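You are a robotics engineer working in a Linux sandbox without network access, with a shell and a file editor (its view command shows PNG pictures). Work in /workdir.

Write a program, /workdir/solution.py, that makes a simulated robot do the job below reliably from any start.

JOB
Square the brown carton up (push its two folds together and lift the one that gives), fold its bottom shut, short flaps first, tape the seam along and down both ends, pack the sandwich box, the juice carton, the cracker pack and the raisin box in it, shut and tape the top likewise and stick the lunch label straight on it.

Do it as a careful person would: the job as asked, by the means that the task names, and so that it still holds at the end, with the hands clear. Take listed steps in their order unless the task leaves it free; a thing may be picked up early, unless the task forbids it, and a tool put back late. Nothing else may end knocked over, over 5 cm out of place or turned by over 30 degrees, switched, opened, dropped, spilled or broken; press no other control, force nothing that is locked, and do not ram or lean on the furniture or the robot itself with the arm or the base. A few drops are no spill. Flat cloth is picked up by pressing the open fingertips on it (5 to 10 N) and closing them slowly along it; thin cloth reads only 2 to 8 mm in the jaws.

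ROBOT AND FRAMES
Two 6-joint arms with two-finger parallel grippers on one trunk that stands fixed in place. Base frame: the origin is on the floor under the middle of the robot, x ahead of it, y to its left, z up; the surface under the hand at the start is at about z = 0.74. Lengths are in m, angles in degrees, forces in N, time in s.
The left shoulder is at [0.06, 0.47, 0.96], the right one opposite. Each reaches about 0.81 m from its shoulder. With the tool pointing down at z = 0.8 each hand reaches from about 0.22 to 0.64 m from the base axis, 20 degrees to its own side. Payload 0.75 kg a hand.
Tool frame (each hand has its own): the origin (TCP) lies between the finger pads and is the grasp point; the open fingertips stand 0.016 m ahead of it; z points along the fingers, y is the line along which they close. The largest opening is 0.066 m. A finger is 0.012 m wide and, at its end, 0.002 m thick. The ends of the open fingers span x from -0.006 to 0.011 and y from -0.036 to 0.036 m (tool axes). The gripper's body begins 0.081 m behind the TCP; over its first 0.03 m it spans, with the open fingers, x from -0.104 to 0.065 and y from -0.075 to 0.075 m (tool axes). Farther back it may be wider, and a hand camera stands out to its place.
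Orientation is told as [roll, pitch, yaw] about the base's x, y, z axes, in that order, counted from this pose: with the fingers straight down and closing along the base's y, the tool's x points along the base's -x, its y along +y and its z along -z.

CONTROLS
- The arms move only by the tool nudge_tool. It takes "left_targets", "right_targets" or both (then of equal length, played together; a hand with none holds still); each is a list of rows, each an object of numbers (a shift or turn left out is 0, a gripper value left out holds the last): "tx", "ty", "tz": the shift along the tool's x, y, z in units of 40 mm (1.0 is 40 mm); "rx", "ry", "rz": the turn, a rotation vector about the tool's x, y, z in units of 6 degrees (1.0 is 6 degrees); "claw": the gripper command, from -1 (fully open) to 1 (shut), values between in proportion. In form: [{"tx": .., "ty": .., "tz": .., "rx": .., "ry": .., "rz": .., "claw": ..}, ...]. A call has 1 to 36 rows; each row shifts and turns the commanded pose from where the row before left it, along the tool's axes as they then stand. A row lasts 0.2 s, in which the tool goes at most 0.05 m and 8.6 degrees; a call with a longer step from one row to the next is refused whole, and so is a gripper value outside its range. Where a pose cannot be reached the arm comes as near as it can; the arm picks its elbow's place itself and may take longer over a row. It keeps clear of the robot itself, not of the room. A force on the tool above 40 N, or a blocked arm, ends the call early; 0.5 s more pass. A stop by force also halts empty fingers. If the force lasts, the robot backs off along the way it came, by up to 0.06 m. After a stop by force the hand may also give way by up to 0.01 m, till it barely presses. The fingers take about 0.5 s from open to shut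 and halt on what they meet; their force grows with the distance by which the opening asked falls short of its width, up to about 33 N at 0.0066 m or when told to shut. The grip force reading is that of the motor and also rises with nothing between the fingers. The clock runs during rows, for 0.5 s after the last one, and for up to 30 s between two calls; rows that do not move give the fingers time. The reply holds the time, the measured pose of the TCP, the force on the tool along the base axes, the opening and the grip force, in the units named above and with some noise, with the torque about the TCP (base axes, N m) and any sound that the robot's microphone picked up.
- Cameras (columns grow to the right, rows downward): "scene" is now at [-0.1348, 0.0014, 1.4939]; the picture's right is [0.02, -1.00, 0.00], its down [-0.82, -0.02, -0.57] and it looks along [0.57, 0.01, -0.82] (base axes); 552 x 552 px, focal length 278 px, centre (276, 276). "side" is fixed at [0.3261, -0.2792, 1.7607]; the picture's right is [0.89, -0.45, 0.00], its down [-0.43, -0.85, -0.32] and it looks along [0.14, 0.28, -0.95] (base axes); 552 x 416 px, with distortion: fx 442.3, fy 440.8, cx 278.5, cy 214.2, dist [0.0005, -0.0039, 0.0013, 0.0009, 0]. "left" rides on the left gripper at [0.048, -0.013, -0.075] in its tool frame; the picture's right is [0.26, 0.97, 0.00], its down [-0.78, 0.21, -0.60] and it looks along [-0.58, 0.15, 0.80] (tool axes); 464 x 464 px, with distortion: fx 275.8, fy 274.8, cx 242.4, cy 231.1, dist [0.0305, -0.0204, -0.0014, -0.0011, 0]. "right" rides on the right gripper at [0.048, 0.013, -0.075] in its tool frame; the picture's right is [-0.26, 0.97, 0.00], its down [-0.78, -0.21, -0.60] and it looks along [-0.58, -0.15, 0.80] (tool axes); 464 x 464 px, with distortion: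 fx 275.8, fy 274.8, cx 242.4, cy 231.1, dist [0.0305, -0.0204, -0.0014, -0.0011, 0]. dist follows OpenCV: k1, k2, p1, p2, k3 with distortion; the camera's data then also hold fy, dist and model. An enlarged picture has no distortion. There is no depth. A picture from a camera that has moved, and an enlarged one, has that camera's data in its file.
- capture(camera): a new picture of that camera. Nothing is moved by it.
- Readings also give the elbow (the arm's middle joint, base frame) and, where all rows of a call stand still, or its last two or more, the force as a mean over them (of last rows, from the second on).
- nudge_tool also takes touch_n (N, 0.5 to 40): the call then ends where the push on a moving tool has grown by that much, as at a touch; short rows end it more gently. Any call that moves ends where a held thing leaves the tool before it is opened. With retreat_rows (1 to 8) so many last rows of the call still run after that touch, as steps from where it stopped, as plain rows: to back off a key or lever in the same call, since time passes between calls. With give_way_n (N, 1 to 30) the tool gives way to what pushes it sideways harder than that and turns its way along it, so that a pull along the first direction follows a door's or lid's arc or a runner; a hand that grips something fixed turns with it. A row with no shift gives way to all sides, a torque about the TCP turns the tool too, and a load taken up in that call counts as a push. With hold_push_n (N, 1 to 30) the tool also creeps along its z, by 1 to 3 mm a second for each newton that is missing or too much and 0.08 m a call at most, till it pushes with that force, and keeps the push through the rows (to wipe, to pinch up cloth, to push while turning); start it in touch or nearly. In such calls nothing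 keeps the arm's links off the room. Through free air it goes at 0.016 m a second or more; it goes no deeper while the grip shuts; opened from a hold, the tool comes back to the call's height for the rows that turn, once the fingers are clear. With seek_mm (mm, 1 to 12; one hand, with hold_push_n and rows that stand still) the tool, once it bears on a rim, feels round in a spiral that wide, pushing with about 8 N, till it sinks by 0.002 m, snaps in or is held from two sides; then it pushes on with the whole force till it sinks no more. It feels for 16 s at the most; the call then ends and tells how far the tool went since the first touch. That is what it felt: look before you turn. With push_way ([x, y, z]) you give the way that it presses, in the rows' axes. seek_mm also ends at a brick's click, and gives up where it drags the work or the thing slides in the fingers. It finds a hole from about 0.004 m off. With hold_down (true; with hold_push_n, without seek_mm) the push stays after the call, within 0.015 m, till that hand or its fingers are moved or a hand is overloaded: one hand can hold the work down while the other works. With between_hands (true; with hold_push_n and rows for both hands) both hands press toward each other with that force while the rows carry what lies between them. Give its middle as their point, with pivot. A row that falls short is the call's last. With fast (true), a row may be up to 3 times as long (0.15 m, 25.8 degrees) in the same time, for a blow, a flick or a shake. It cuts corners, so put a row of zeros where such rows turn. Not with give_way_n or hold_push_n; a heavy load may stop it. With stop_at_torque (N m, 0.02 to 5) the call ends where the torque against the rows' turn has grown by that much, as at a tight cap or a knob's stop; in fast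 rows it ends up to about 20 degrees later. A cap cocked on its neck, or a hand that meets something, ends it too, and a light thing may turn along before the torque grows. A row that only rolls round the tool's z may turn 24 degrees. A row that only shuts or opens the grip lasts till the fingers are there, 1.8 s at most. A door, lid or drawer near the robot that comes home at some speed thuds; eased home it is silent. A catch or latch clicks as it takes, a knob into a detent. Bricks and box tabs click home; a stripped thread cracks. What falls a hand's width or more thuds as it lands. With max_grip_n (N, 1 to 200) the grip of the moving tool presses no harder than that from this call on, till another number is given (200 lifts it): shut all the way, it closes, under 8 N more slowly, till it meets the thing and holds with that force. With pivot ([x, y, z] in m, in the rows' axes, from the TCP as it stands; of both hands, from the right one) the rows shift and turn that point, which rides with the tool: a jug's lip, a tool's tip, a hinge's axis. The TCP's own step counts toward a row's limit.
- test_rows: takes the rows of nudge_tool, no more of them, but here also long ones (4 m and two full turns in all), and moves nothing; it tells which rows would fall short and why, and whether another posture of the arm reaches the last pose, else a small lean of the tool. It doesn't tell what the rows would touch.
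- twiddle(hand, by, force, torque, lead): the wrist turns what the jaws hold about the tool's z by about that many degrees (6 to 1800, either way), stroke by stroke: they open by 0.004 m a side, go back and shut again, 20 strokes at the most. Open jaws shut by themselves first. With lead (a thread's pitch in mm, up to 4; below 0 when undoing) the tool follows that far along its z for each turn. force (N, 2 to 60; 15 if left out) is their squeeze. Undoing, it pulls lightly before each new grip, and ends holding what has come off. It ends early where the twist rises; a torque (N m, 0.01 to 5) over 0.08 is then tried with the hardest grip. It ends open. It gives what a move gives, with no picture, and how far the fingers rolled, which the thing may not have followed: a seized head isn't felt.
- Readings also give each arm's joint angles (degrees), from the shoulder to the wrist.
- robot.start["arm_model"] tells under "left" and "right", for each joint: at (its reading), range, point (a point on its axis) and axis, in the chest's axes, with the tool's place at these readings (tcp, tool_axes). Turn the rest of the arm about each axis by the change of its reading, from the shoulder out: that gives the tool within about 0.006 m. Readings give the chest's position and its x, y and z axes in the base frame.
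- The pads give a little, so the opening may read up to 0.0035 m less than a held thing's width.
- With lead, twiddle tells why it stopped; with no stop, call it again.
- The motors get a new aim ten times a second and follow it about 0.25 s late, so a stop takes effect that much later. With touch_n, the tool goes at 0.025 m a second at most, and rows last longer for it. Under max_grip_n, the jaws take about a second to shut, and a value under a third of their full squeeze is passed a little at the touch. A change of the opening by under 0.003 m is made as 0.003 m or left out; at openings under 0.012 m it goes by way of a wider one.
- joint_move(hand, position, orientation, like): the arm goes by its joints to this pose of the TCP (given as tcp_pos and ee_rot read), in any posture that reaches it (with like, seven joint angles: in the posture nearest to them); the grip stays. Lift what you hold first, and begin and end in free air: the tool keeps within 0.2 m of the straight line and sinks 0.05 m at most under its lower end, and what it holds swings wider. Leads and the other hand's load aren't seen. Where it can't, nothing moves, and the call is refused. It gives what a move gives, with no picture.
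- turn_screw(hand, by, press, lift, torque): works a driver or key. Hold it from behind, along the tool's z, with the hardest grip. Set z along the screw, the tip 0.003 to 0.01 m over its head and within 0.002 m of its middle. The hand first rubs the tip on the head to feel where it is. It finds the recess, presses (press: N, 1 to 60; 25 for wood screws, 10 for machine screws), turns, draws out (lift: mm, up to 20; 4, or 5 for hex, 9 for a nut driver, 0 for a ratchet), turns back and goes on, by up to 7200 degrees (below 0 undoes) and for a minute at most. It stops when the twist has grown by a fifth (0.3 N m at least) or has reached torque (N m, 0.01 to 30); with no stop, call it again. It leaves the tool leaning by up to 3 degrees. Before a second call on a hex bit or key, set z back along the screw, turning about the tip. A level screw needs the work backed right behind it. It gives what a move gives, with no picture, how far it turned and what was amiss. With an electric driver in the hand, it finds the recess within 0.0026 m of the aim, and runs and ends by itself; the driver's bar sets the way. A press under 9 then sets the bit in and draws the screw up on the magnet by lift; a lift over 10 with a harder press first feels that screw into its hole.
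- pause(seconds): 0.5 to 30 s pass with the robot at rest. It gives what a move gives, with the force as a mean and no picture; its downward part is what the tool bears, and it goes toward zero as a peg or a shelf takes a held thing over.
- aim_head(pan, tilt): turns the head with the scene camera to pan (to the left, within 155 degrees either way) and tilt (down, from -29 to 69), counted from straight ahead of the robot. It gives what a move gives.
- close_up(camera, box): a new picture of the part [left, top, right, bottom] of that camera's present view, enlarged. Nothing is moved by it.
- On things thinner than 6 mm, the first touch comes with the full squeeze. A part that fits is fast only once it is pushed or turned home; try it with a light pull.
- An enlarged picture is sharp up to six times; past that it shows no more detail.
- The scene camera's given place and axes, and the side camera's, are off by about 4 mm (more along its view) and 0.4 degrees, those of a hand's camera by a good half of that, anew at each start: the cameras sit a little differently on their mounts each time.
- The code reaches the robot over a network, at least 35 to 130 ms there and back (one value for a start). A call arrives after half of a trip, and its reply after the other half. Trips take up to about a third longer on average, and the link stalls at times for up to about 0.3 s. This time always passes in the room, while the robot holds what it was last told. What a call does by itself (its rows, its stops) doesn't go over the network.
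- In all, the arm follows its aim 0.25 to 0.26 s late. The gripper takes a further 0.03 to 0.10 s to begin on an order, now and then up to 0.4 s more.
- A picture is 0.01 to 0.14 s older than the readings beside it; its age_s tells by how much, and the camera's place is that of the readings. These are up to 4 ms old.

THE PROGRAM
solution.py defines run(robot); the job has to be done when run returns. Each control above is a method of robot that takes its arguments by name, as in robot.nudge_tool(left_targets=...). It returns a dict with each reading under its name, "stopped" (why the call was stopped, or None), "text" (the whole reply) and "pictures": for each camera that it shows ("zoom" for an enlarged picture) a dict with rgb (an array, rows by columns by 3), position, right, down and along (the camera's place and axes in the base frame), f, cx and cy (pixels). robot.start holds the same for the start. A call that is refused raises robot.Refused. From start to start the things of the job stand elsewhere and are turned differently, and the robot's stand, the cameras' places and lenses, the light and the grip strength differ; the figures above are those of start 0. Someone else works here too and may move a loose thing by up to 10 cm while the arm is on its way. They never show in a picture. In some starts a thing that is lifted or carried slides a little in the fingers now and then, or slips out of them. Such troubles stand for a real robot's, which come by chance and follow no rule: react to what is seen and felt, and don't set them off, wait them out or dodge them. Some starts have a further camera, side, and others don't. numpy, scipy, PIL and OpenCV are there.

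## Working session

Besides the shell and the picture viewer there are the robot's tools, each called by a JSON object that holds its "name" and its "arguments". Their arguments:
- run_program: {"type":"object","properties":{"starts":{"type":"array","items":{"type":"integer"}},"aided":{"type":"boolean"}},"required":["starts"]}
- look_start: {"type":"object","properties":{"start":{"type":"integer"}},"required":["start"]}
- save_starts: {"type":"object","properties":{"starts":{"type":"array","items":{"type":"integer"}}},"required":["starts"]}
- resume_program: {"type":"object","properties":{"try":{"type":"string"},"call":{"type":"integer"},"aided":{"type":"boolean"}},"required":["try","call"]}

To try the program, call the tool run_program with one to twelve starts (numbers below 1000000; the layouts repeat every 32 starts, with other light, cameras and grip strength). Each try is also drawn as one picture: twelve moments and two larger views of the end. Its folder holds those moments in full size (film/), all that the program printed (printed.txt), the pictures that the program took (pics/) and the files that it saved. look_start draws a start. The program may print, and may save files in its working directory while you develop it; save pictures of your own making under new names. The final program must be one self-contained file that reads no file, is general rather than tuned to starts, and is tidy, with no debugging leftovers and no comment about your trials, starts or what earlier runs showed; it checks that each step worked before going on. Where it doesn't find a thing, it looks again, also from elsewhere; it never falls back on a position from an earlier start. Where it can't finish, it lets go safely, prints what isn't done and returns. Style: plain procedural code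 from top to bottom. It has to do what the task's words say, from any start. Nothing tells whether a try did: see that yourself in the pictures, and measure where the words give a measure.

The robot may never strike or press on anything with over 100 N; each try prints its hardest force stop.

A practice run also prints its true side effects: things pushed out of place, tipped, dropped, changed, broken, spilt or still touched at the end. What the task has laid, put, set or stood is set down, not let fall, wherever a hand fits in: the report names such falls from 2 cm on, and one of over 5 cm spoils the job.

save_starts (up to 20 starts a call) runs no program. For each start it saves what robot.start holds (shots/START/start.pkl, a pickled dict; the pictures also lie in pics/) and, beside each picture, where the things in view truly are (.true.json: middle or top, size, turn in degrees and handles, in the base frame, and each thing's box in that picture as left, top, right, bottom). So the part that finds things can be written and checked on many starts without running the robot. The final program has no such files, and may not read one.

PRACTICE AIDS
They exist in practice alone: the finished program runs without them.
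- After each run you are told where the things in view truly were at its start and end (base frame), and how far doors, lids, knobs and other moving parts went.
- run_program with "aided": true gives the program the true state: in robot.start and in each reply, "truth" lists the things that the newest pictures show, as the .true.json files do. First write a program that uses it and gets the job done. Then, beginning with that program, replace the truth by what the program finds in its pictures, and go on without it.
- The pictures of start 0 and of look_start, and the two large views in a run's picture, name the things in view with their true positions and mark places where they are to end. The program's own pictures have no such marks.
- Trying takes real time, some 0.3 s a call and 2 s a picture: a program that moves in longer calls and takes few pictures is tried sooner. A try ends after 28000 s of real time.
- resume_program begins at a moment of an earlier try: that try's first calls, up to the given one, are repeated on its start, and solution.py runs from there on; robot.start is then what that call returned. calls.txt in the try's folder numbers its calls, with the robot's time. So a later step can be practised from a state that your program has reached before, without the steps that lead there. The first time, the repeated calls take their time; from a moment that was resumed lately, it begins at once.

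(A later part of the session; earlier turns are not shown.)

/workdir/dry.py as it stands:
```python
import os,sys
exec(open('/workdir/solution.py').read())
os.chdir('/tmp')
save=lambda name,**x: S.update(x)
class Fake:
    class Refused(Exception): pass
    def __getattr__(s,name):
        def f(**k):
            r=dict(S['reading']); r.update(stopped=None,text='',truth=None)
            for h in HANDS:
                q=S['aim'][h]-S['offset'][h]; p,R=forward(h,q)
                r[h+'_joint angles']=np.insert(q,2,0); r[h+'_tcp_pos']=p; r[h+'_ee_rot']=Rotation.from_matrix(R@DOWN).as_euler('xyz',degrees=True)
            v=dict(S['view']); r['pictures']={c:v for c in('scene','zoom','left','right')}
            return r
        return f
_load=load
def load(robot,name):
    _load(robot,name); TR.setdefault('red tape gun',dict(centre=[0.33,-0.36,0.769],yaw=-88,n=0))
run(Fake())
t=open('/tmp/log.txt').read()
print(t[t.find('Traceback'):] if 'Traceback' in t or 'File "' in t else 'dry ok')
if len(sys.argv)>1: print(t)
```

```bash
cd /workdir && ls && cat mk.sh lg.sh zz.sh && wc -l src/* dev.py exp.py exp_long.py dry.py
```

```text
__pycache__
cal1.pkl
cal1.py
cal2.py
cal3.py
cal4.py
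ck
ck_a.pkl
dev.py
dry.py
exp.py
exp_long.py
exp_pinch.py
give.py
give2.py
gripview.py
kin.py
lay.py
lg.sh
lib0.py
lib1.py
mk.sh
mont.py
pics
runs
shots
solution.py
src
start0
v
vis0.py
zz.sh
#!/bin/bash
cd /workdir; cat src/[0-8]*.py dev.py ${1:-exp.py} > solution.py; python3 dry.py 2>&1 | tail -${2:-8} | cut -c1-200
d=$(ls -d /workdir/runs/* | tail -1); cut -c1-${1:-220} $d/log.txt
#!/bin/bash
# zz.sh cols size sel : montage of the newest run's non-start pictures; sel = sed range on the list
d=$(ls -d runs/* | tail -1); rm -f v/a.png
fs=$(ls $d/pics/*.png | grep -v -e 000_ | grep -E "${4:-zoom|left|right}" | sed -n "${3:-1,\$}p")
python3 mont.py v/a.png ${1:-3} ${2:-450} $fs
  368 src/00_base.py
  211 src/10_vision.py
  117 src/20_flat.py
   63 dev.py
   55 exp.py
   46 exp_long.py
   22 dry.py
  882 total
```

```bash
cd /workdir && cat src/00_base.py
```

```text
"""Square up, tape, pack, shut and label a lunch carton with two arms."""
import cv2
import numpy as np
from scipy.ndimage import map_coordinates
from scipy.spatial.transform import Rotation

X, Y, Z = np.eye(3)
TABLE = 0.74
HANDS = ("left", "right")
SIDE = {"left": -1, "right": 1}
S = {}  # what the program knows: readings, commands, calibration


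class Trouble(Exception):
    """A step cannot be done."""


# ---------------------------------------------------------------- geometry

def sind(a):
    return np.sin(np.radians(a))


def cosd(a):
    return np.cos(np.radians(a))


def atand(y, x):
    return np.degrees(np.arctan2(y, x))


def wrap(a, period=360):
    return (a + period / 2) % period - period / 2


def norm(v):
    return float(np.linalg.norm(v))


def unit(v):
    return np.asarray(v, float) / norm(v)


def vec(*v):
    return np.array(v, float)


def rx(a):
    c, s = cosd(a), sind(a)
    return np.array([[1, 0, 0], [0, c, -s], [0, s, c]])


def ry(a):
    c, s = cosd(a), sind(a)
    return np.array([[c, 0, s], [0, 1, 0], [-s, 0, c]])


def rz(a):
    c, s = cosd(a), sind(a)
    return np.array([[c, -s, 0], [s, c, 0], [0, 0, 1]])


def turn(rotvec):
    return Rotation.from_rotvec(rotvec, degrees=True).as_matrix()


def rotvec(R):
    return Rotation.from_matrix(R).as_rotvec(degrees=True)


def heading(azimuth, tilt=90):
    """A direction at this azimuth, tilted this far from straight down."""
    return vec(cosd(azimuth) * sind(tilt), sind(azimuth) * sind(tilt), -cosd(tilt))


def axes(z, x=None, y=None):
    """Tool axes with the fingers along z, and x or y as near as can be to the given one."""
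    z = unit(z)
    if y is not None:
        x = np.cross(y, z)
    x = unit(x - z * np.dot(x, z))
    return np.column_stack([x, np.cross(z, x), z])


def tip_at(point, R):
    """The tool pose that has the fingertips at this point."""
    return point - 0.016 * R[:, 2], R


def blend(a, b, t):
    return a[0] + (b[0] - a[0]) * t, a[1] @ turn(rotvec(a[1].T @ b[1]) * t)


def compose(a, b):
    return a[0] + a[1] @ b[0], a[1] @ b[1]


def inverse(a):
    return -a[1].T @ a[0], a[1].T


def shifted(pose, by):
    return pose[0] + by, pose[1]


# -------------------------------------------------------------- kinematics

DOWN = np.diag([-1.0, 1.0, -1.0])
Q_LOW = vec(-175, -104, 2, -175, -105, -175)
Q_HIGH = vec(175, 70, 178, 175, 126, 175)
UPPER_ARM = vec(0.05955, 0, 0.3)
FOREARM, HAND = 0.3, 0.1997
SAG = vec(0, 0.11, 0.09, 0.5, 0.2, 0.5)  # degrees per N m of the arm's own weight
GIVE = vec(0.76, 0.22, 0.24, 0.65, 0.2, 5.5)  # degrees per N m from outside
FRICTION = vec(0.08, 0.66, 0.4, 0.14, 0.18, 0.12)  # degrees by which a moving joint trails


def shoulder(hand):
    return vec(0.06, -0.47 * SIDE[hand], 0.96)


def bearing(hand, point):
    d = point - shoulder(hand)
    return atand(d[1], d[0])


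def links(hand, q):
    """The joints' axes and places, and the tool's pose."""
    s = SIDE[hand]
    waist = rz(s * q[0])
    upper = waist @ ry(q[1])
    fore = upper @ ry(q[2])
    fork = fore @ rz(s * q[3])
    R = fork @ ry(q[4]) @ rz(s * q[5])
    top = shoulder(hand)
    elbow = top + upper @ UPPER_ARM
    wrist = elbow + FOREARM * fore[:, 2]
    axis = np.array([s * Z, waist[:, 1], waist[:, 1], s * fore[:, 2], fork[:, 1], s * R[:, 2]])
    return axis, np.array([top, top, elbow, wrist, wrist, wrist]), (wrist + HAND * R[:, 2], R)


def forward(hand, q):
    return links(hand, q)[2]


def arm_angles(hand, wrist):
    """The first three joint angles that put the wrist here, or as near as the arm reaches."""
    d, upper = wrist - shoulder(hand), norm(UPPER_ARM)
    c = np.clip((d @ d - upper ** 2 - FOREARM ** 2) / (2 * upper * FOREARM), -1, 1)
    bend, crook = np.degrees(np.arccos(c)), atand(UPPER_ARM[0], UPPER_ARM[2])
    lift = atand(np.hypot(d[0], d[1]), d[2]) - atand(FOREARM * sind(bend), upper + FOREARM * c) - crook
    return vec(SIDE[hand] * atand(d[1], d[0]), lift, bend + crook)


def postures(hand, pose, margin=0.0):
    """The sets of joint angles that reach this pose."""
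    s, wrist = SIDE[hand], pose[0] - HAND * pose[1][:, 2]
    if norm(wrist - shoulder(hand)) > norm(UPPER_ARM) + FOREARM:
        return []
    arm = arm_angles(hand, wrist)
    M = (rz(s * arm[0]) @ ry(arm[1] + arm[2])).T @ pose[1]
    pitch = np.degrees(np.arccos(np.clip(M[2, 2], -1, 1)))
    both = [vec(*arm, s * atand(f * M[1, 2], f * M[0, 2]), f * pitch, s * atand(f * M[2, 1], -f * M[2, 0])) for f in (1, -1)]
    return [q for q in both if np.all(q > Q_LOW + margin) and np.all(q < Q_HIGH - margin)]


def nearest_posture(hand, pose, like):
    found = postures(hand, pose)
    if not found:
        raise Trouble(f"the {hand} hand cannot reach {np.round(pose[0], 3)}")
    return min(found, key=lambda q: np.abs(q - like).sum())


def ease(hand, poses):
    """The posture from which the arm best follows these poses, and how many degrees it has to spare."""
    best = (None, -90)
    for first in postures(hand, poses[0]):
        way = [first]
        for pose in poses[1:]:
            way += sorted(postures(hand, pose), key=lambda q: np.abs(q - way[-1]).sum())[:1]
        if len(way) == len(poses):
            way = np.array(way)
            jump = np.abs(np.diff(way, axis=0)).max(initial=0)
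            spare = min((way - Q_LOW).min(), (Q_HIGH - way).min(), np.abs(way[:, 4]).min() - 10, way[:, 2].min() - 20, 70 - jump)
            best = max(best, (first, min(spare, 25) - np.abs(way[:, [3, 5]]).mean() / 20), key=lambda b: b[1])
    return best


def droop(hand, q):
    """How far the joints give way under the arm's weight and its load."""
    axis, at, (p, R) = links(hand, q)
    top, elbow, wrist = at[1], at[2], at[3]
    masses = [(1, 0.8, top + 0.75 * (elbow - top)), (2, 1.11, elbow + 0.49 * (wrist - elbow)),
              (4, 0.53, wrist + 0.058 * R[:, 2]), (5, 0.59, wrist + R @ vec(-0.024, 0, 0.112))]
    torque = np.zeros(6)
    for last, mass, centre in masses:
        torque[:last + 1] += (np.cross(centre - at, -9.81 * mass * Z) * axis).sum(1)[:last + 1]
    mass, centre = S["load"][hand]
    outside = np.cross(p + R @ centre - at, -9.81 * mass * Z) - np.cross(p + R @ S["point"][hand] - at, S["push"][hand])
    return SAG * torque + GIVE * (outside * axis).sum(1)


# ------------------------------------------------------------------ motion

def call(name, **arguments):
    reply = getattr(S["robot"], name)(**arguments)
    if "left_tcp_pos" in reply:
        S["reading"] = reply
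    return reply


def read_joints(hand):
    return np.delete(S["reading"][hand + "_joint angles"], 2)


def read_pose(hand):
    r = S["reading"]
    return np.array(r[hand + "_tcp_pos"]), Rotation.from_euler("xyz", r[hand + "_ee_rot"], degrees=True).as_matrix() @ DOWN


def corrected(hand, q, pose, offset):
    """A pose as read, put right by the offsets of the joints."""
    return compose(compose(forward(hand, q + offset), inverse(forward(hand, q))), pose)


def pose_of(hand):
    """Where the tool truly is."""
    return corrected(hand, read_joints(hand), read_pose(hand), S["offset"][hand])


def aim_of(hand):
    """Where the tool was last meant to be."""
    return forward(hand, S["aim"][hand])


def width_of(hand):
    return S["reading"][hand + "_gripper_width"]


def force_on(hand):
    return np.array(S["reading"][hand + "_ft_force"])


def begin(robot):
    S.update(robot=robot, reading=robot.start, aim={}, sent={}, lean={}, load={}, offset={}, mount={}, trim={},
             push={}, point={}, order={}, lost={}, head=np.zeros(6), view=None)
    for hand in HANDS:
        S["offset"][hand], S["mount"][hand], S["trim"][hand] = np.zeros(6), np.zeros(6), np.zeros(6)
        S["load"][hand], S["point"][hand] = (0.0, np.zeros(3)), 0.016 * Z
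        take_stock(hand, read_pose(hand))


def take_stock(hand, sent):
    """Start afresh from where the arm has come to rest."""
    S["aim"][hand] = read_joints(hand) + S["offset"][hand]
    S["sent"][hand], S["lean"][hand], S["push"][hand] = sent, np.zeros(6), np.zeros(3)
    S["order"][hand], S["lost"][hand] = read_joints(hand), True


def command_for(hand, q):
    """The joint command that brings the arm truly to q, against sag and friction."""
    order = q - S["offset"][hand] - droop(hand, q) + S["trim"][hand]
    S["lean"][hand] = np.clip(S["lean"][hand] + (order - S["order"][hand]) / 0.15, -1, 1)
    S["aim"][hand], S["order"][hand] = q, order
    return np.clip(order + FRICTION * S["lean"][hand], Q_LOW + 0.2, Q_HIGH - 0.2)


def swing(hand, pose, like=None):
    """Go through free air by the joints."""
    q = nearest_posture(hand, pose, S["aim"][hand] if like is None else like)
    order = command_for(hand, q)
    p, R = forward(hand, order)
    angles = Rotation.from_matrix(R @ DOWN).as_euler("xyz", degrees=True)
    reply = call("joint_move", hand=hand, position=p.tolist(), orientation=angles.tolist(),
                 like=np.insert(order, 2, 0).tolist())
    S["sent"][hand], S["lost"][hand] = (p, R), False
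    if reply["stopped"]:
        take_stock(hand, read_pose(hand))
    return reply["stopped"]


def travel(hand, pose, like=None, arch=0.0, **options):
    """Go through free air, the wrist on a straight line and its joints turning evenly."""
    start, end = S["aim"][hand], nearest_posture(hand, pose, S["aim"][hand] if like is None else like)
    if S["lost"][hand] or start[4] * end[4] < 0 or min(abs(start[4]), abs(end[4])) < 14:
        return swing(hand, pose, end) or ("grip" in options and go(hand, pose, least=3, **options))
    first, orders = aim_of(hand), []
    wrists = [p - HAND * R[:, 2] for p, R in (first, pose)]
    count = int(max(np.abs(end - start).max() / 7, (norm(pose[0] - first[0]) + 2 * arch) / 0.035)) + 1
    for t in np.arange(1, count + 1) / count:
        q, wrist = start + (end - start) * t, wrists[0] + (wrists[1] - wrists[0]) * t
        for _ in range(3):
            q[:3] = arm_angles(hand, wrist)
            wrist = wrist + max(blend(first, pose, t)[0][2] + arch * sind(180 * t) - forward(hand, q)[0][2], 0) * Z
        S["push"][hand] = np.zeros(3)
        orders.append(forward(hand, command_for(hand, q)))
    return play({hand: orders}, {hand: options.pop("grip", None)}, options)


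def row_count(a, b, speed, spin):
    return int(np.ceil(max(norm(b[0] - a[0]) / speed, norm(rotvec(a[1].T @ b[1])) / spin) / 0.2 - 1e-6))


def move(left=None, right=None, speed=0.12, spin=32, rest=0, grip=None, push=None, least=1, **options):
    """Take one hand or both through these poses on straight lines; returns why it stopped early, if it did."""
    ways = {h: [w] if isinstance(w, tuple) else list(w) for h, w in zip(HANDS, (left, right)) if w is not None}
    steps = {h: [] for h in ways}
    last = {h: aim_of(h) for h in ways}
    for goals in zip(*ways.values()):
        n = max([least] + [row_count(last[h], g, speed, spin) for h, g in zip(ways, goals)])
        for h, g in zip(ways, goals):
            steps[h] += [blend(last[h], g, (k + 1) / n) for k in range(n)]
            last[h] = g
    joints, orders = {}, {}
    for h in ways:
        joints[h] = [S["aim"][h]]
        for pose in steps[h]:
            joints[h].append(nearest_posture(h, pose, joints[h][-1]))
    for h in ways:
        orders[h] = []
        pushes = np.linspace(S["push"][h], (push or {}).get(h, S["push"][h]), len(joints[h]))
        for q, S["push"][h] in zip(joints[h][1:], pushes[1:]):
            orders[h].append(forward(h, command_for(h, q)))
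        orders[h] += orders[h][-1:] * rest
    return play(orders, grip or {}, options)


def play(orders, grip, options):
    lines = {h: [S["sent"][h]] for h in orders}
    for goals in zip(*orders.values()):
        n = max([1] + [row_count(lines[h][-1], g, 0.24, 42) for h, g in zip(orders, goals)])
        for h, g in zip(orders, goals):
            lines[h] += [blend(lines[h][-1], g, (k + 1) / n) for k in range(n)]
    total = len(next(iter(lines.values()))) - 1
    for first in range(0, total, 36):
        parts = {h: line[first:first + 37] for h, line in lines.items()}
        targets = {h + "_targets": [as_row(a, b, grip.get(h)) for a, b in zip(part, part[1:])] for h, part in parts.items()}
        reply = call("nudge_tool", **targets, **options)
        stopped = reply["stopped"] or ("out of reach" if "out of reach" in reply["text"] else None)
        for h, part in parts.items():
            S["sent"][h] = part[-1]
            if stopped:
                take_stock(h, read_pose(h))
        if stopped:
            return stopped
    return None


def as_row(a, b, opening):
    step = np.r_[a[1].T @ (b[0] - a[0]) / 0.04, rotvec(a[1].T @ b[1]) / 6]
    row = dict(zip(("tx", "ty", "tz", "rx", "ry", "rz"), step.tolist()))
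    if opening is not None:
        row["claw"] = float(np.clip(1 - 2 * opening / 0.066, -1, 1))
    return row


def go(hand, way, grip=None, push=None, **options):
    return move(**{hand: way}, grip=None if grip is None else {hand: grip}, push=None if push is None else {hand: push}, **options)


def step(hand, by, **options):
    return go(hand, shifted(aim_of(hand), by), **options)


def jaws(hand, opening, rows=3, **options):
    """Open or shut the fingers to this width; returns the width they have come to."""
    call("nudge_tool", **{hand + "_targets": [as_row(S["sent"][hand], S["sent"][hand], opening)] * rows}, **options)
    return width_of(hand)
```

```bash
cd /workdir && cat dev.py exp.py
```

```text
# ---- development helpers
import pickle, json, time, traceback, warnings
warnings.filterwarnings('ignore')
np.set_printoptions(precision=4, suppress=True, linewidth=200)
_log=[]; TR={}
def note(*a):
    if not _log: _log.append(open('log.txt','w',buffering=1))
    _log[0].write(f"[{S.get('n',0)}] "+' '.join(map(str,a))+'\n')
_call=call
def call(name,**k):
    S['n']=S.get('n',0)+1
    r=_call(name,**k); _truth(r)
    if r.get('stopped'): note('STOP',r['stopped'][:130] if 'as much as was asked' not in r['stopped'] else 'touch')
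    for line in r.get('text','').split('\n'):
        if 'out of reach' in line or 'sound' in line or 'heard' in line or 'microphone' in line: note(line[:150])
    if name in('nudge_tool','pause','joint_move'): S.setdefault('rec',[]).append((S['n'],dict(S['sent']),{k:v for k,v in r.items() if k not in('text','pictures','truth')}))
    return r
def _truth(r):
    t=r.get('truth')
    if t:
        for x in (t['things'] if isinstance(t,dict) else t): TR[x['name'].replace('brown carton ','')]=dict(x,n=S.get('n',0))
def st(*hs):
    for h in hs or HANDS:
        p,R=pose_of(h); a=aim_of(h)
        note(f" {h[0]} p{p.round(3)} d{((p-a[0])*1000).round(1)} a{norm(rotvec(R.T@a[1])):.1f} F{force_on(h)} w{width_of(h)} q{np.round(read_joints(h)).astype(int)}")
def tr(tag=''):
    c=TR.get('brown carton',{}); n=max(x['n'] for x in TR.values())
    s=' '.join(f"{''.join(w[0] for w in k.split())}={t['now']:.0f}" for k,t in sorted(TR.items()) if 'now' in t and t['n']>=n-1 and abs(t['now'])>0.9 and k not in('back wall',))
    note(f"{tag} c{c.get('centre')} y{c.get('yaw')} t{c.get('tilt')} {s}")
def look(P,half=0.25,tag='',full=True):
    if full: call('capture',camera='scene')
    c=head_picture(np.array(P,float),half)
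    if TR: tr(tag)
    return c
def save(name,**x):
    S.update(x); pickle.dump(({k:v for k,v in S.items() if k not in('robot','rec')},TR),open('/workdir/ck/'+name+'.pkl','wb')); note('CK',name)
def load(robot,name):
    s,t=pickle.load(open('/workdir/ck/'+name+'.pkl','rb')); S.update(s); TR.update(t); S['robot']=robot
    S.setdefault('lost',{h:False for h in HANDS})
    if 'push' not in S: S.update(push={h:np.zeros(3) for h in HANDS},point={h:0.016*Z for h in HANDS},order={h:S['aim'][h]-S['offset'][h] for h in HANDS})
def run(robot):
    try: main(robot)
    except Exception: note(traceback.format_exc()[-900:])
    pickle.dump(S.get('rec'),open('rec.pkl','wb'))
def peek_pose(hand,target,az,tilt,dist):
    way=heading(az,tilt); R=axes(way,x=-Z+0.01*way)@axes(vec(-0.5,-0.15*SIDE[hand],0.85),x=X).T
    return (target-dist*way-R@LENS,R)
al=44
HELD=(vec(0.046,-0.017,0.029),np.column_stack([vec(cosd(al),0,sind(al)),-Y,vec(sind(al),0,-cosd(al))]))
ROLLER=vec(0.141,-0.047,0)
def gun_tool(centre,d,n,p):
    h=d*cosd(p)+n*sind(p); y=n*cosd(p)-d*sind(p); R=np.column_stack([-h,y,np.cross(-h,y)])
    return compose((centre-R@ROLLER,R),inverse(HELD))
def zoom(hand,P,r):
    c=raw_hand_picture(hand); cc=hand_camera(c,S['offset'][hand],S['mount'][hand]); half=int(np.clip(r*c['f']/norm(P-cc['position']),30,230))
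    u,v=np.clip(project(cc,P),half,464-half).astype(int).tolist(); call('close_up',camera=hand,box=[u-half,v-half,u+half,v+half])
def audit(hand,poses,like=UPRIGHT,tag=''):
    qs=[]
    for p in poses:
        like=nearest_posture(hand,p,like); qs.append(like)
    qs=np.array(qs); note(tag,hand,'q0',qs[0].round(),'q1',qs[-1].round(),'minq5 %.0f'%np.abs(qs[:,4]).min(),'minq3 %.0f'%qs[:,2].min(),'jump %.0f'%(np.abs(np.diff(qs,axis=0)).max() if len(qs)>1 else 0))
def frame():
    c=TR['brown carton']; u=heading(c['yaw']); return vec(c['centre'][0],c['centre'][1],TABLE),u,np.cross(Z,u)

def clamp_pose(hand,c,u,half,rho,beta=9):
    s=-SIDE[hand]; r=turn(-u*rho)@Z; z=s*u*cosd(beta)-r*sind(beta)
    return tip_at(c-s*u*half,axes(z,x=-r))
def ready(way):
    for h in HANDS:
        q,sc=ease(h,way[h]); audit(h,way[h],q,round(sc)); travel(h,way[h][0],q,arch=0.04)
def roll(c0,u0,c1,u1,half,r0,r1,grasp,top):
    def P(h,t,gap=0,z=None):
        c=c0+(c1-c0)*t; u=unit(u0+(u1-u0)*t); r=r0+(r1-r0)*t
        if z is not None: c[2]=z
        return clamp_pose(h,c+turn(-u*(r-r0))@grasp,u,half+gap,r)
    way={h:[P(h,t,0,top) for t in np.linspace(0,1,10)] for h in HANDS}
    ready({h:[shifted(P(h,0,0.025),0.12*Z),P(h,0,0.02)]+way[h] for h in HANDS})
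    move(*[P(h,0,0.015) for h in HANDS],grip={h:0.066 for h in HANDS})
    move(*[P(h,0) for h in HANDS],speed=0.04); move(*[P(h,0) for h in HANDS],push={'left':10*u0,'right':-10*u0},least=3); look(c0,0.26,'clamped',False)
    move(*[way[h] for h in HANDS],speed=0.08,push={'left':10*u1,'right':-10*u1}); st(); look(c0,0.26,'rolled',False)
    move(*[P(h,1) for h in HANDS],speed=0.05); look(c0,0.26,'down',False)
    move(*[P(h,1,0.02) for h in HANDS],push={h:0*Z for h in HANDS},speed=0.06)
    move(*[shifted(P(h,1,0.04),0.15*Z) for h in HANDS])



def ready1(h,way,**k):
    q,sc=ease(h,way); audit(h,way,q,round(sc)); travel(h,way[0],q,arch=0.03,**k)
def box():
    c=TR['brown carton']; u=heading(c['yaw']); w=np.cross(Z,u); return vec(*c['centre'][:2],TABLE+0.178)+0.077*w,u,w
def edge_way(c,w,angles):
    way=[]
    for a in angles:
        t=np.interp(a,(35,60,90),(83,62,48)); R=axes(-w*sind(t)-Z*cosd(t),y=-Z); back=np.interp(a,(40,65),(0.025,0)); r=np.interp(a,(55,75),(0.077,0.062))
        p=c+0.075*w+r*(Z*cosd(a)-w*sind(a))+0.004*(w*cosd(a)+Z*sind(a))
        way.append((p-R@vec(0,0.0015+0.4*back,0.016-back),R))
    return way
def main(robot):
    load(robot,'f'); c,u,w=box()
    travel('left',(vec(0.3,0.3,1.05),DOWN),UPRIGHT)
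    def pinch(t):
        uu=heading(-88+73*t); return tip_at(c+t*(vec(0.365,-0.01,c[2])-c)-0.077*np.cross(Z,uu)+0.045*Z,axes(-Z-0.1*uu,x=uu))
    way=[pinch(t) for t in np.linspace(0,1,6)]
    ready1('right',[shifted(way[0],0.05*Z)]+way,grip=0.04); go('right',way[0],speed=0.07); jaws('right',0,4)
    go('right',way,spin=25); st('right'); jaws('right',0.03); step('right',0.06*Z); look(c,0.2,'yawed'); save('g'); c,u,w=box()
    def hold(z): return tip_at(c-0.035*w+z*Z,axes(-Z+0.14*w,x=w))
    ready1('right',[hold(0.1),hold(0)],grip=0.066); go('right',hold(0.03)); go('right',hold(-0.018),speed=0.04); look(c,0.2,'plunged',False)
    way=edge_way(c,w,(0,8,16,24,32,40,48,56,64,72,81,90))
    ready1('left',[shifted(way[0],0.03*Z+0.02*w)]+way,grip=0)
    go('left',way[:4],speed=0.04); st('left'); look(c,0.2,24,False)
    go('left',way[4:7],speed=0.04); st('left'); look(c,0.2,48,False)
    go('right',[hold(0.06),shifted(hold(0.11),-0.05*w)]); look(c,0.2,'out',False)
    go('left',way[7:],speed=0.04,push=-2*Z); go('left',way[-1],push=-8*Z,least=2); st('left'); look(c,0.2,90,False)
    c,u,w=box(); way=edge_way(c,-w,(0,8,16,24,32,40,48,56,64,72,81,90))
    ready1('right',[shifted(way[0],0.03*Z-0.02*w)]+way,grip=0)
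    go('right',way,speed=0.05,push=-2*Z); go('right',way[-1],push=-6*Z,least=2); st(); look(c,0.2,'both',False); save('h')
```

```bash
cd /workdir && cat src/10_vision.py src/20_flat.py
```

```text
# ----------------------------------------------------------------- cameras

CORNERS = np.array([[i, j, k] for i in (0, 1) for j in (0, 1) for k in (0, 1)], float)
LENS = vec(0.048, 0, -0.075)  # about where a hand's camera sits in its tool frame


def project(cam, points):
    d = np.asarray(points, float) - cam["position"]
    depth = np.maximum(d @ cam["along"], 0.01)
    x, y = d @ cam["right"] / depth, d @ cam["down"] / depth
    if cam.get("dist") is not None:
        k1, k2, p1, p2, _ = cam["dist"]
        r = np.minimum(x * x + y * y, 1.5)
        gain = 1 + k1 * r + k2 * r * r
        x, y = x * gain + 2 * p1 * x * y + p2 * (r + 2 * x * x), y * gain + p1 * (r + 2 * y * y) + 2 * p2 * x * y
    return np.stack([cam["cx"] + cam["f"] * x, cam["cy"] + cam.get("fy", cam["f"]) * y], -1)


def ray(cam, pixels):
    pixels = np.asarray(pixels, float)
    x = x0 = (pixels[..., 0] - cam["cx"]) / cam["f"]
    y = y0 = (pixels[..., 1] - cam["cy"]) / cam.get("fy", cam["f"])
    if cam.get("dist") is not None:
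        k1, k2, p1, p2, _ = cam["dist"]
        for _ in range(3):
            r = x * x + y * y
            gain = 1 + k1 * r + k2 * r * r
            x, y = (x0 - 2 * p1 * x * y - p2 * (r + 2 * x * x)) / gain, (y0 - p1 * (r + 2 * y * y) - 2 * p2 * x * y) / gain
    return np.multiply.outer(x, cam["right"]) + np.multiply.outer(y, cam["down"]) + cam["along"]


def on_level(cam, pixels, z):
    d = ray(cam, pixels)
    return cam["position"] + d * ((z - cam["position"][2]) / d[..., 2])[..., None]


def carried(cam, by):
    """The camera, moved by a rigid motion."""
    turned = {k: by[1] @ cam[k] for k in ("right", "down", "along")}
    return dict(cam, position=by[0] + by[1] @ cam["position"], **turned)


def remounted(cam, error):
    """The camera, shifted and turned in its own axes."""
    A = np.column_stack([cam["right"], cam["down"], cam["along"]])
    R = turn(A @ error[3:])
    return carried(cam, (cam["position"] - R @ cam["position"] + A @ error[:3], R))


def hand_camera(raw, offset, mount):
    hand, q = raw["hand"], raw["joints"]
    return remounted(carried(raw, compose(forward(hand, q + offset), inverse(forward(hand, q)))), mount)


def raw_hand_picture(hand):
    picture = call("capture", camera=hand)["pictures"][hand]
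    return dict(picture, hand=hand, joints=read_joints(hand))


def hand_picture(hand):
    return hand_camera(raw_hand_picture(hand), S["offset"][hand], S["mount"][hand])


def aim_head(pan, tilt):
    call("aim_head", pan=pan, tilt=tilt)
    S["view"] = call("capture", camera="scene")["pictures"]["scene"]


def raw_head_picture(point, radius):
    view = S["view"]
    half = int(np.clip(radius * view["f"] / ((point - view["position"]) @ view["along"]), 20, 270))
    u, v = np.clip(project(view, point), half, np.array(view["rgb"].shape[1::-1]) - half).astype(int).tolist()
    return call("close_up", camera="scene", box=[u - half, v - half, u + half, v + half])["pictures"]["zoom"]


def head_picture(point, radius):
    """An enlarged picture from the head of what lies round this point."""
    return remounted(raw_head_picture(point, radius), S["head"])


def shades(cam):
    """Per pixel: how far red outweighs blue, how far it outweighs green, and the brightness."""
    if "shades" not in cam:
        f = cv2.GaussianBlur(cam["rgb"].astype(np.float32), (0, 0), 0.7)
        total = f.sum(2) + 12
        cam["shades"] = (f[..., 0] - f[..., 2]) / total, (f[..., 0] - f[..., 1]) / total, total / 3
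    return cam["shades"]


def slab(origin, a, b, c):
    return origin + CORNERS @ np.array([a, b, c])


def cover(cam, solids):
    """The pixels that these convex solids take up."""
    mask = np.zeros(cam["rgb"].shape[:2], np.uint8)
    for solid in solids:
        hull = cv2.convexHull(np.clip(np.round((project(cam, solid) - 0.5) * 8), -3e4, 3e4).astype(np.int32))
        cv2.fillConvexPoly(mask, hull, 1, shift=3)
    return mask > 0


def grown(mask, by):
    kernel = cv2.getStructuringElement(cv2.MORPH_ELLIPSE, (2 * abs(by) + 1,) * 2)
    return (cv2.dilate if by > 0 else cv2.erode)(mask.astype(np.uint8), kernel) > 0


def outline(cam, solids, spacing=5):
    """Points on the outline of the solids: a function that gives them in space, their pixels and their normals."""
    height, width = cam["rgb"].shape[:2]
    sides, owner, share, normals = [], [], [], []
    for k, corners in enumerate(project(cam, solids)):
        hull = cv2.convexHull(corners.astype(np.float32), returnPoints=False).ravel()
        a = corners[hull]
        d = np.roll(a, -1, 0) - a
        length = np.linalg.norm(d, axis=1) + 1e-9
        n = np.c_[d[:, 1], -d[:, 0]] / length[:, None]
        n *= np.sign(((a - corners.mean(0)) * n).sum(1))[:, None]
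        sides.append((n, (a * n).sum(1)))
        for i, count in enumerate((np.minimum(length, 600) / spacing).astype(int)):
            owner += [(k, hull[i], hull[(i + 1) % len(hull)])] * count
            share += [(j + 0.5) / count for j in range(count)]
            normals += [n[i]] * count
    owner, share, normals = np.array(owner, int).reshape(-1, 3), np.array(share)[:, None], np.array(normals).reshape(-1, 2)

    def in_space(s):
        return s[owner[:, 0], owner[:, 1]] * (1 - share) + s[owner[:, 0], owner[:, 2]] * share

    pixels = project(cam, in_space(solids))
    keep = (pixels.min(1) > 3) & (pixels[:, 0] < width - 3) & (pixels[:, 1] < height - 3)
    for k, (n, reach) in enumerate(sides):
        keep &= (((pixels + 0.4 * normals) @ n.T - reach).max(1) > 0) | (owner[:, 0] == k)
    owner, share = owner[keep], share[keep]
    return in_space, pixels[keep], normals[keep]


def edge_offsets(inside, usable, pixels, normals, reach):
    """How far along each normal `inside` turns negative, and whether it does so within reach."""
    s = np.arange(-reach - 3, reach + 3.01, 0.5)
    at = pixels[:, None] + normals[:, None] * s[None, :, None] - 0.5
    at = [at[..., 1], at[..., 0]]
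    v = map_coordinates(inside, at, order=1, mode="nearest")
    ok = map_coordinates(usable.astype(np.float32), at, order=1) > 0.9
    here, there = v[:, 6:-7], v[:, 7:-6]
    edge = (here > 0) & (there <= 0) & (v[:, :-13] > 0) & (v[:, 13:] < 0) & ok[:, :-13] & ok[:, 13:] & ok[:, 6:-7]
    offset = s[6:-7] + 0.5 * here / np.maximum(here - there, 1e-6)
    best = np.arange(len(v)), np.where(edge, np.abs(offset), 1e3).argmin(1)
    return offset[best], edge[best]


def fit_outlines(views, start, spread, reaches, mean=None):
    """Adjust numbers till model outlines lie on the edges seen.

    A view is (model, inside, usable, numbers): model(x) gives a camera and solids and depends on x[numbers].
    Returns the numbers and, per view, the share and the count of outline points that found their edge.
    """
    x, spread = np.array(start, float), np.array(spread, float)
    mean = x.copy() if mean is None else mean
    for reach in reaches:
        blocks = []
        for model, inside, usable, numbers in views:
            in_space, pixels, normals = outline(*model(x))
            offset, found = edge_offsets(inside, usable, pixels, normals, reach)
            slopes = np.zeros((len(pixels), len(x)))
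            for i in numbers:
                cam, solids = model(x + np.eye(len(x))[i] * spread[i] / 100)
                slopes[:, i] = ((project(cam, in_space(solids)) - pixels) * normals).sum(1) * 100
            blocks.append((slopes[found], offset[found], usable[pixels[:, 1].astype(int), pixels[:, 0].astype(int)].sum()))
        J, r, d = np.vstack([b[0] for b in blocks]), np.concatenate([b[1] for b in blocks]), np.zeros(len(x))
        for _ in range(8):
            w = 1 / (1 + ((r - J @ d) / max(0.8, reach / 6)) ** 2) ** 2 / 9
            d = np.linalg.solve(J.T @ (J * w[:, None]) + np.eye(len(x)), J.T @ (w * r) - (x - mean) / spread)
        x += d * spread
    hits = np.array([(np.abs(offset - slopes @ d) < 1.8).sum() for slopes, offset, _ in blocks])
    return x, hits / np.maximum([b[2] for b in blocks], 1), hits


def card_colour(cam, solids):
    """`inside` and `usable` for brown card, from the colours on and round the solids."""
    warm, red, light = shades(cam)
    body = cover(cam, solids)
    on = body & (light > 0.45 * np.percentile(light, 85))
    if on.sum() < 50:
        return np.full(warm.shape, -1, np.float32), np.zeros(warm.shape, bool)
    level = np.median(light[on])
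    around = grown(body, 30) & ~body & (light > 0.9 * level)
    plain = np.percentile(warm[around], 30) if around.any() else 0.03
    card = max(np.median(warm[on]), plain + 0.05)
    return warm - (card + plain) / 2, (light > 0.4 * level) & (red < np.median(red[on]) + 0.09)


def plan_view(cam, centre, half, z, scale):
    """The picture redrawn from above for things at height z, and the place of each of its pixels."""
    dy, dx = np.meshgrid(np.arange(half[1], -half[1], -scale), np.arange(half[0], -half[0], -scale))
    places = np.dstack([centre[0] + dx, centre[1] + dy, np.full_like(dx, z)])
    at = (project(cam, places) - 0.5).astype(np.float32)
    return {"rgb": cv2.remap(cam["rgb"], at[..., 0], at[..., 1], cv2.INTER_LINEAR)}, places


def blobs(mask, least):
    count, labels, stats, _ = cv2.connectedComponentsWithStats(mask.astype(np.uint8), connectivity=4)
    order = sorted(range(1, count), key=lambda k: -stats[k, cv2.CC_STAT_AREA])
    return [labels == k for k in order if stats[k, cv2.CC_STAT_AREA] >= least]


def bounding_box(points):
    """Middle, long side, short side and the long side's direction of the least rectangle round these places."""
    (x, y), (a, b), angle = cv2.minAreaRect((points[:, :2] * 1000).astype(np.float32))
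    return vec(x, y, 0) / 1000, max(a, b) / 1000, min(a, b) / 1000, angle if a >= b else angle + 90


# ------------------------------------------- the flat carton and calibration

LONG, SHORT, HIGH, FLAP, CARD = 0.21, 0.15, 0.101, 0.077, 0.004
PARKED = {h: (vec(0.22, -0.42 * SIDE[h], 1.1), DOWN) for h in HANDS}
UPRIGHT = vec(0, 0, 90, 0, 90, 0)  # a posture with the forearm unrolled


def flat_solids(x, y, yaw):
    """The flat carton round its middle; yaw is the direction from its left fold to its right one."""
    short, long, solids = vec(SHORT, 0, 0.0052), vec(LONG, 0, 0), []
    for start, along, half in ((vec(-0.18, 0, 0), long, 0.1275), (vec(0.03, 0, 0), short, 0.1235),
                               (vec(-0.18, 0, CARD), short, 0.1235), (vec(-0.03, 0, 0.0092), long, 0.1275)):
        solids.append(slab(start - HIGH / 2 * Y, along, HIGH * Y, CARD * Z))
        solids.append(slab(start + 0.003 * X - half * Y, along - 0.006 * X, 2 * half * Y, CARD * Z))
    return np.array(solids) @ rz(yaw).T + vec(x, y, TABLE)


def rough_flat_carton(cam):
    """The flat carton as the largest even brown rectangle on the table."""
    plan, places = plan_view(cam, vec(0.42, -0.03), (0.32, 0.42), TABLE + 0.01, 0.003)
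    warm, red, light = shades(plan)
    bright = light > 0.75 * np.percentile(light, 90)
    table = np.percentile(warm[bright], 25)
    best = None
    for step_up in (0.04, 0.07, 0.1):
        brown = (warm > table + step_up) & (red < 0.72 * warm + 0.02) & (light > 0.5 * np.percentile(light, 90))
        brown = grown(grown(grown(brown, 2), -14), 12)
        for blob in blobs(brown, 3000)[:2]:
            middle, a, b, angle = bounding_box(places[blob])
            miss = abs(a - 0.357) + abs(b - 0.252)
            if best is None or miss < best[0]:
                best = miss, vec(middle[0], middle[1], wrap(angle + 90, 180) - 90)
    return best[1] if best and best[0] < 0.14 else None


def find_flat_carton():
    for _ in range(3):
        raw = raw_head_picture(vec(0.42, -0.03, TABLE), 0.36)
        cam = remounted(raw, S["head"])
        guess = rough_flat_carton(cam)
        if guess is not None:
            view = (lambda x: (cam, flat_solids(*x)), *card_colour(cam, flat_solids(*guess)), range(3))
            x, share, _ = fit_outlines([view], guess, (0.03, 0.03, 10), (30, 20, 10, 5, 3))
            if share[0] > 0.3:
                return x, raw
        park(*HANDS)
    raise Trouble("the flat carton is not to be seen")


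def park(*hands):
    for hand in hands:
        swing(hand, PARKED[hand], UPRIGHT)


def calibration_poses(hand, middle):
    """Well-spread postures of the wrist from which the hand's camera has the whole carton in view."""
    s = SIDE[hand]
    sight = vec(-0.44, -0.19 * s, 0.88)
    options = []
    for azimuth in range(-180, 180, 30):
        for tilt in (15, 35, 50):
            way = heading(bearing(hand, middle) + azimuth, tilt)
            for roll in range(0, 360, 45):
                R = axes(way, x=Z + 0.01 * X) @ rz(roll) @ axes(sight, x=X).T
                pose = (middle - 0.4 * way - R @ LENS, R)
                if 0.2 < pose[0][0] < 0.5 and pose[0][2] > 0.92 and s * pose[0][1] < 0.1 and R[2, 2] < 0.1:
                    options += [(q, pose) for q in postures(hand, pose, 8) if abs(q[3]) < 100 and abs(q[4]) > 20 and q[2] > 40]
    chosen = []
    for wish in ((0, 80, 0), (70, 60, 90), (40, -45, 60), (-20, 60, 140), (-70, 50, -30), (0, 45, -120)):
        chosen.append(min(options, key=lambda o: norm((o[0][3:] - wish) * (1, 1.3, 0.6))))
    return chosen


def calibrate():
    """Find the offsets of the joints and of the cameras by looking at the flat carton with all of them."""
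    park(*HANDS)
    aim_head(0, 50)
    flat, raw = find_flat_carton()
    shots = {}
    for hand in HANDS + HANDS:
        if hand in shots:
            continue
        pictures = []
        for q, pose in calibration_poses(hand, vec(flat[0], flat[1], TABLE)):
            swing(hand, pose, q)
            call("pause", seconds=0.5)
            pictures.append(raw_hand_picture(hand))
        park(hand)
        before, (flat, raw) = flat, find_flat_carton()
        if norm((flat - before) * (1, 1, 0.003)) < 0.004:
            shots[hand] = (flat, raw, pictures)
    if len(shots) < 2:
        raise Trouble("the carton does not lie still")
    solve_calibration(shots)


def solve_calibration(shots):
    spread = np.r_[[0.004] * 3, [0.4] * 3, np.tile(np.r_[0.02, 0.02, 3, 1, 0.5, 0.5, 3, 1.5, 3, [0.0023] * 3, [0.25] * 3], 2)]
    start, views = np.zeros(36), []
    for k, (hand, (flat, raw, pictures)) in zip((6, 21), shots.items()):
        start[k:k + 3] = flat
        solids = flat_solids(*flat)
        views.append((lambda x, k=k, raw=raw: (remounted(raw, x[:6]), flat_solids(*x[k:k + 3])),
                      *card_colour(raw, solids), [*range(6), *range(k, k + 3)]))
        for p in pictures:
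            views.append((lambda x, k=k, p=p: (hand_camera(p, x[k + 3:k + 9], x[k + 9:k + 15]), flat_solids(*x[k:k + 3])),
                          *card_colour(p, solids), range(k, k + 15)))
    x, share, _ = fit_outlines(views, start, spread, (40, 30, 18, 10, 5, 3, 3))
    if np.median(share) < 0.5:
        raise Trouble("the cameras do not agree about the carton")
    S["head"] = x[:6]
    for k, hand in zip((6, 21), shots):
        S["offset"][hand], S["mount"][hand] = x[k + 3:k + 9], x[k + 9:k + 15]
        S["aim"][hand] = S["aim"][hand] + S["offset"][hand]
    note("calibrated", x[:6], x[6:21], x[21:], share)
```

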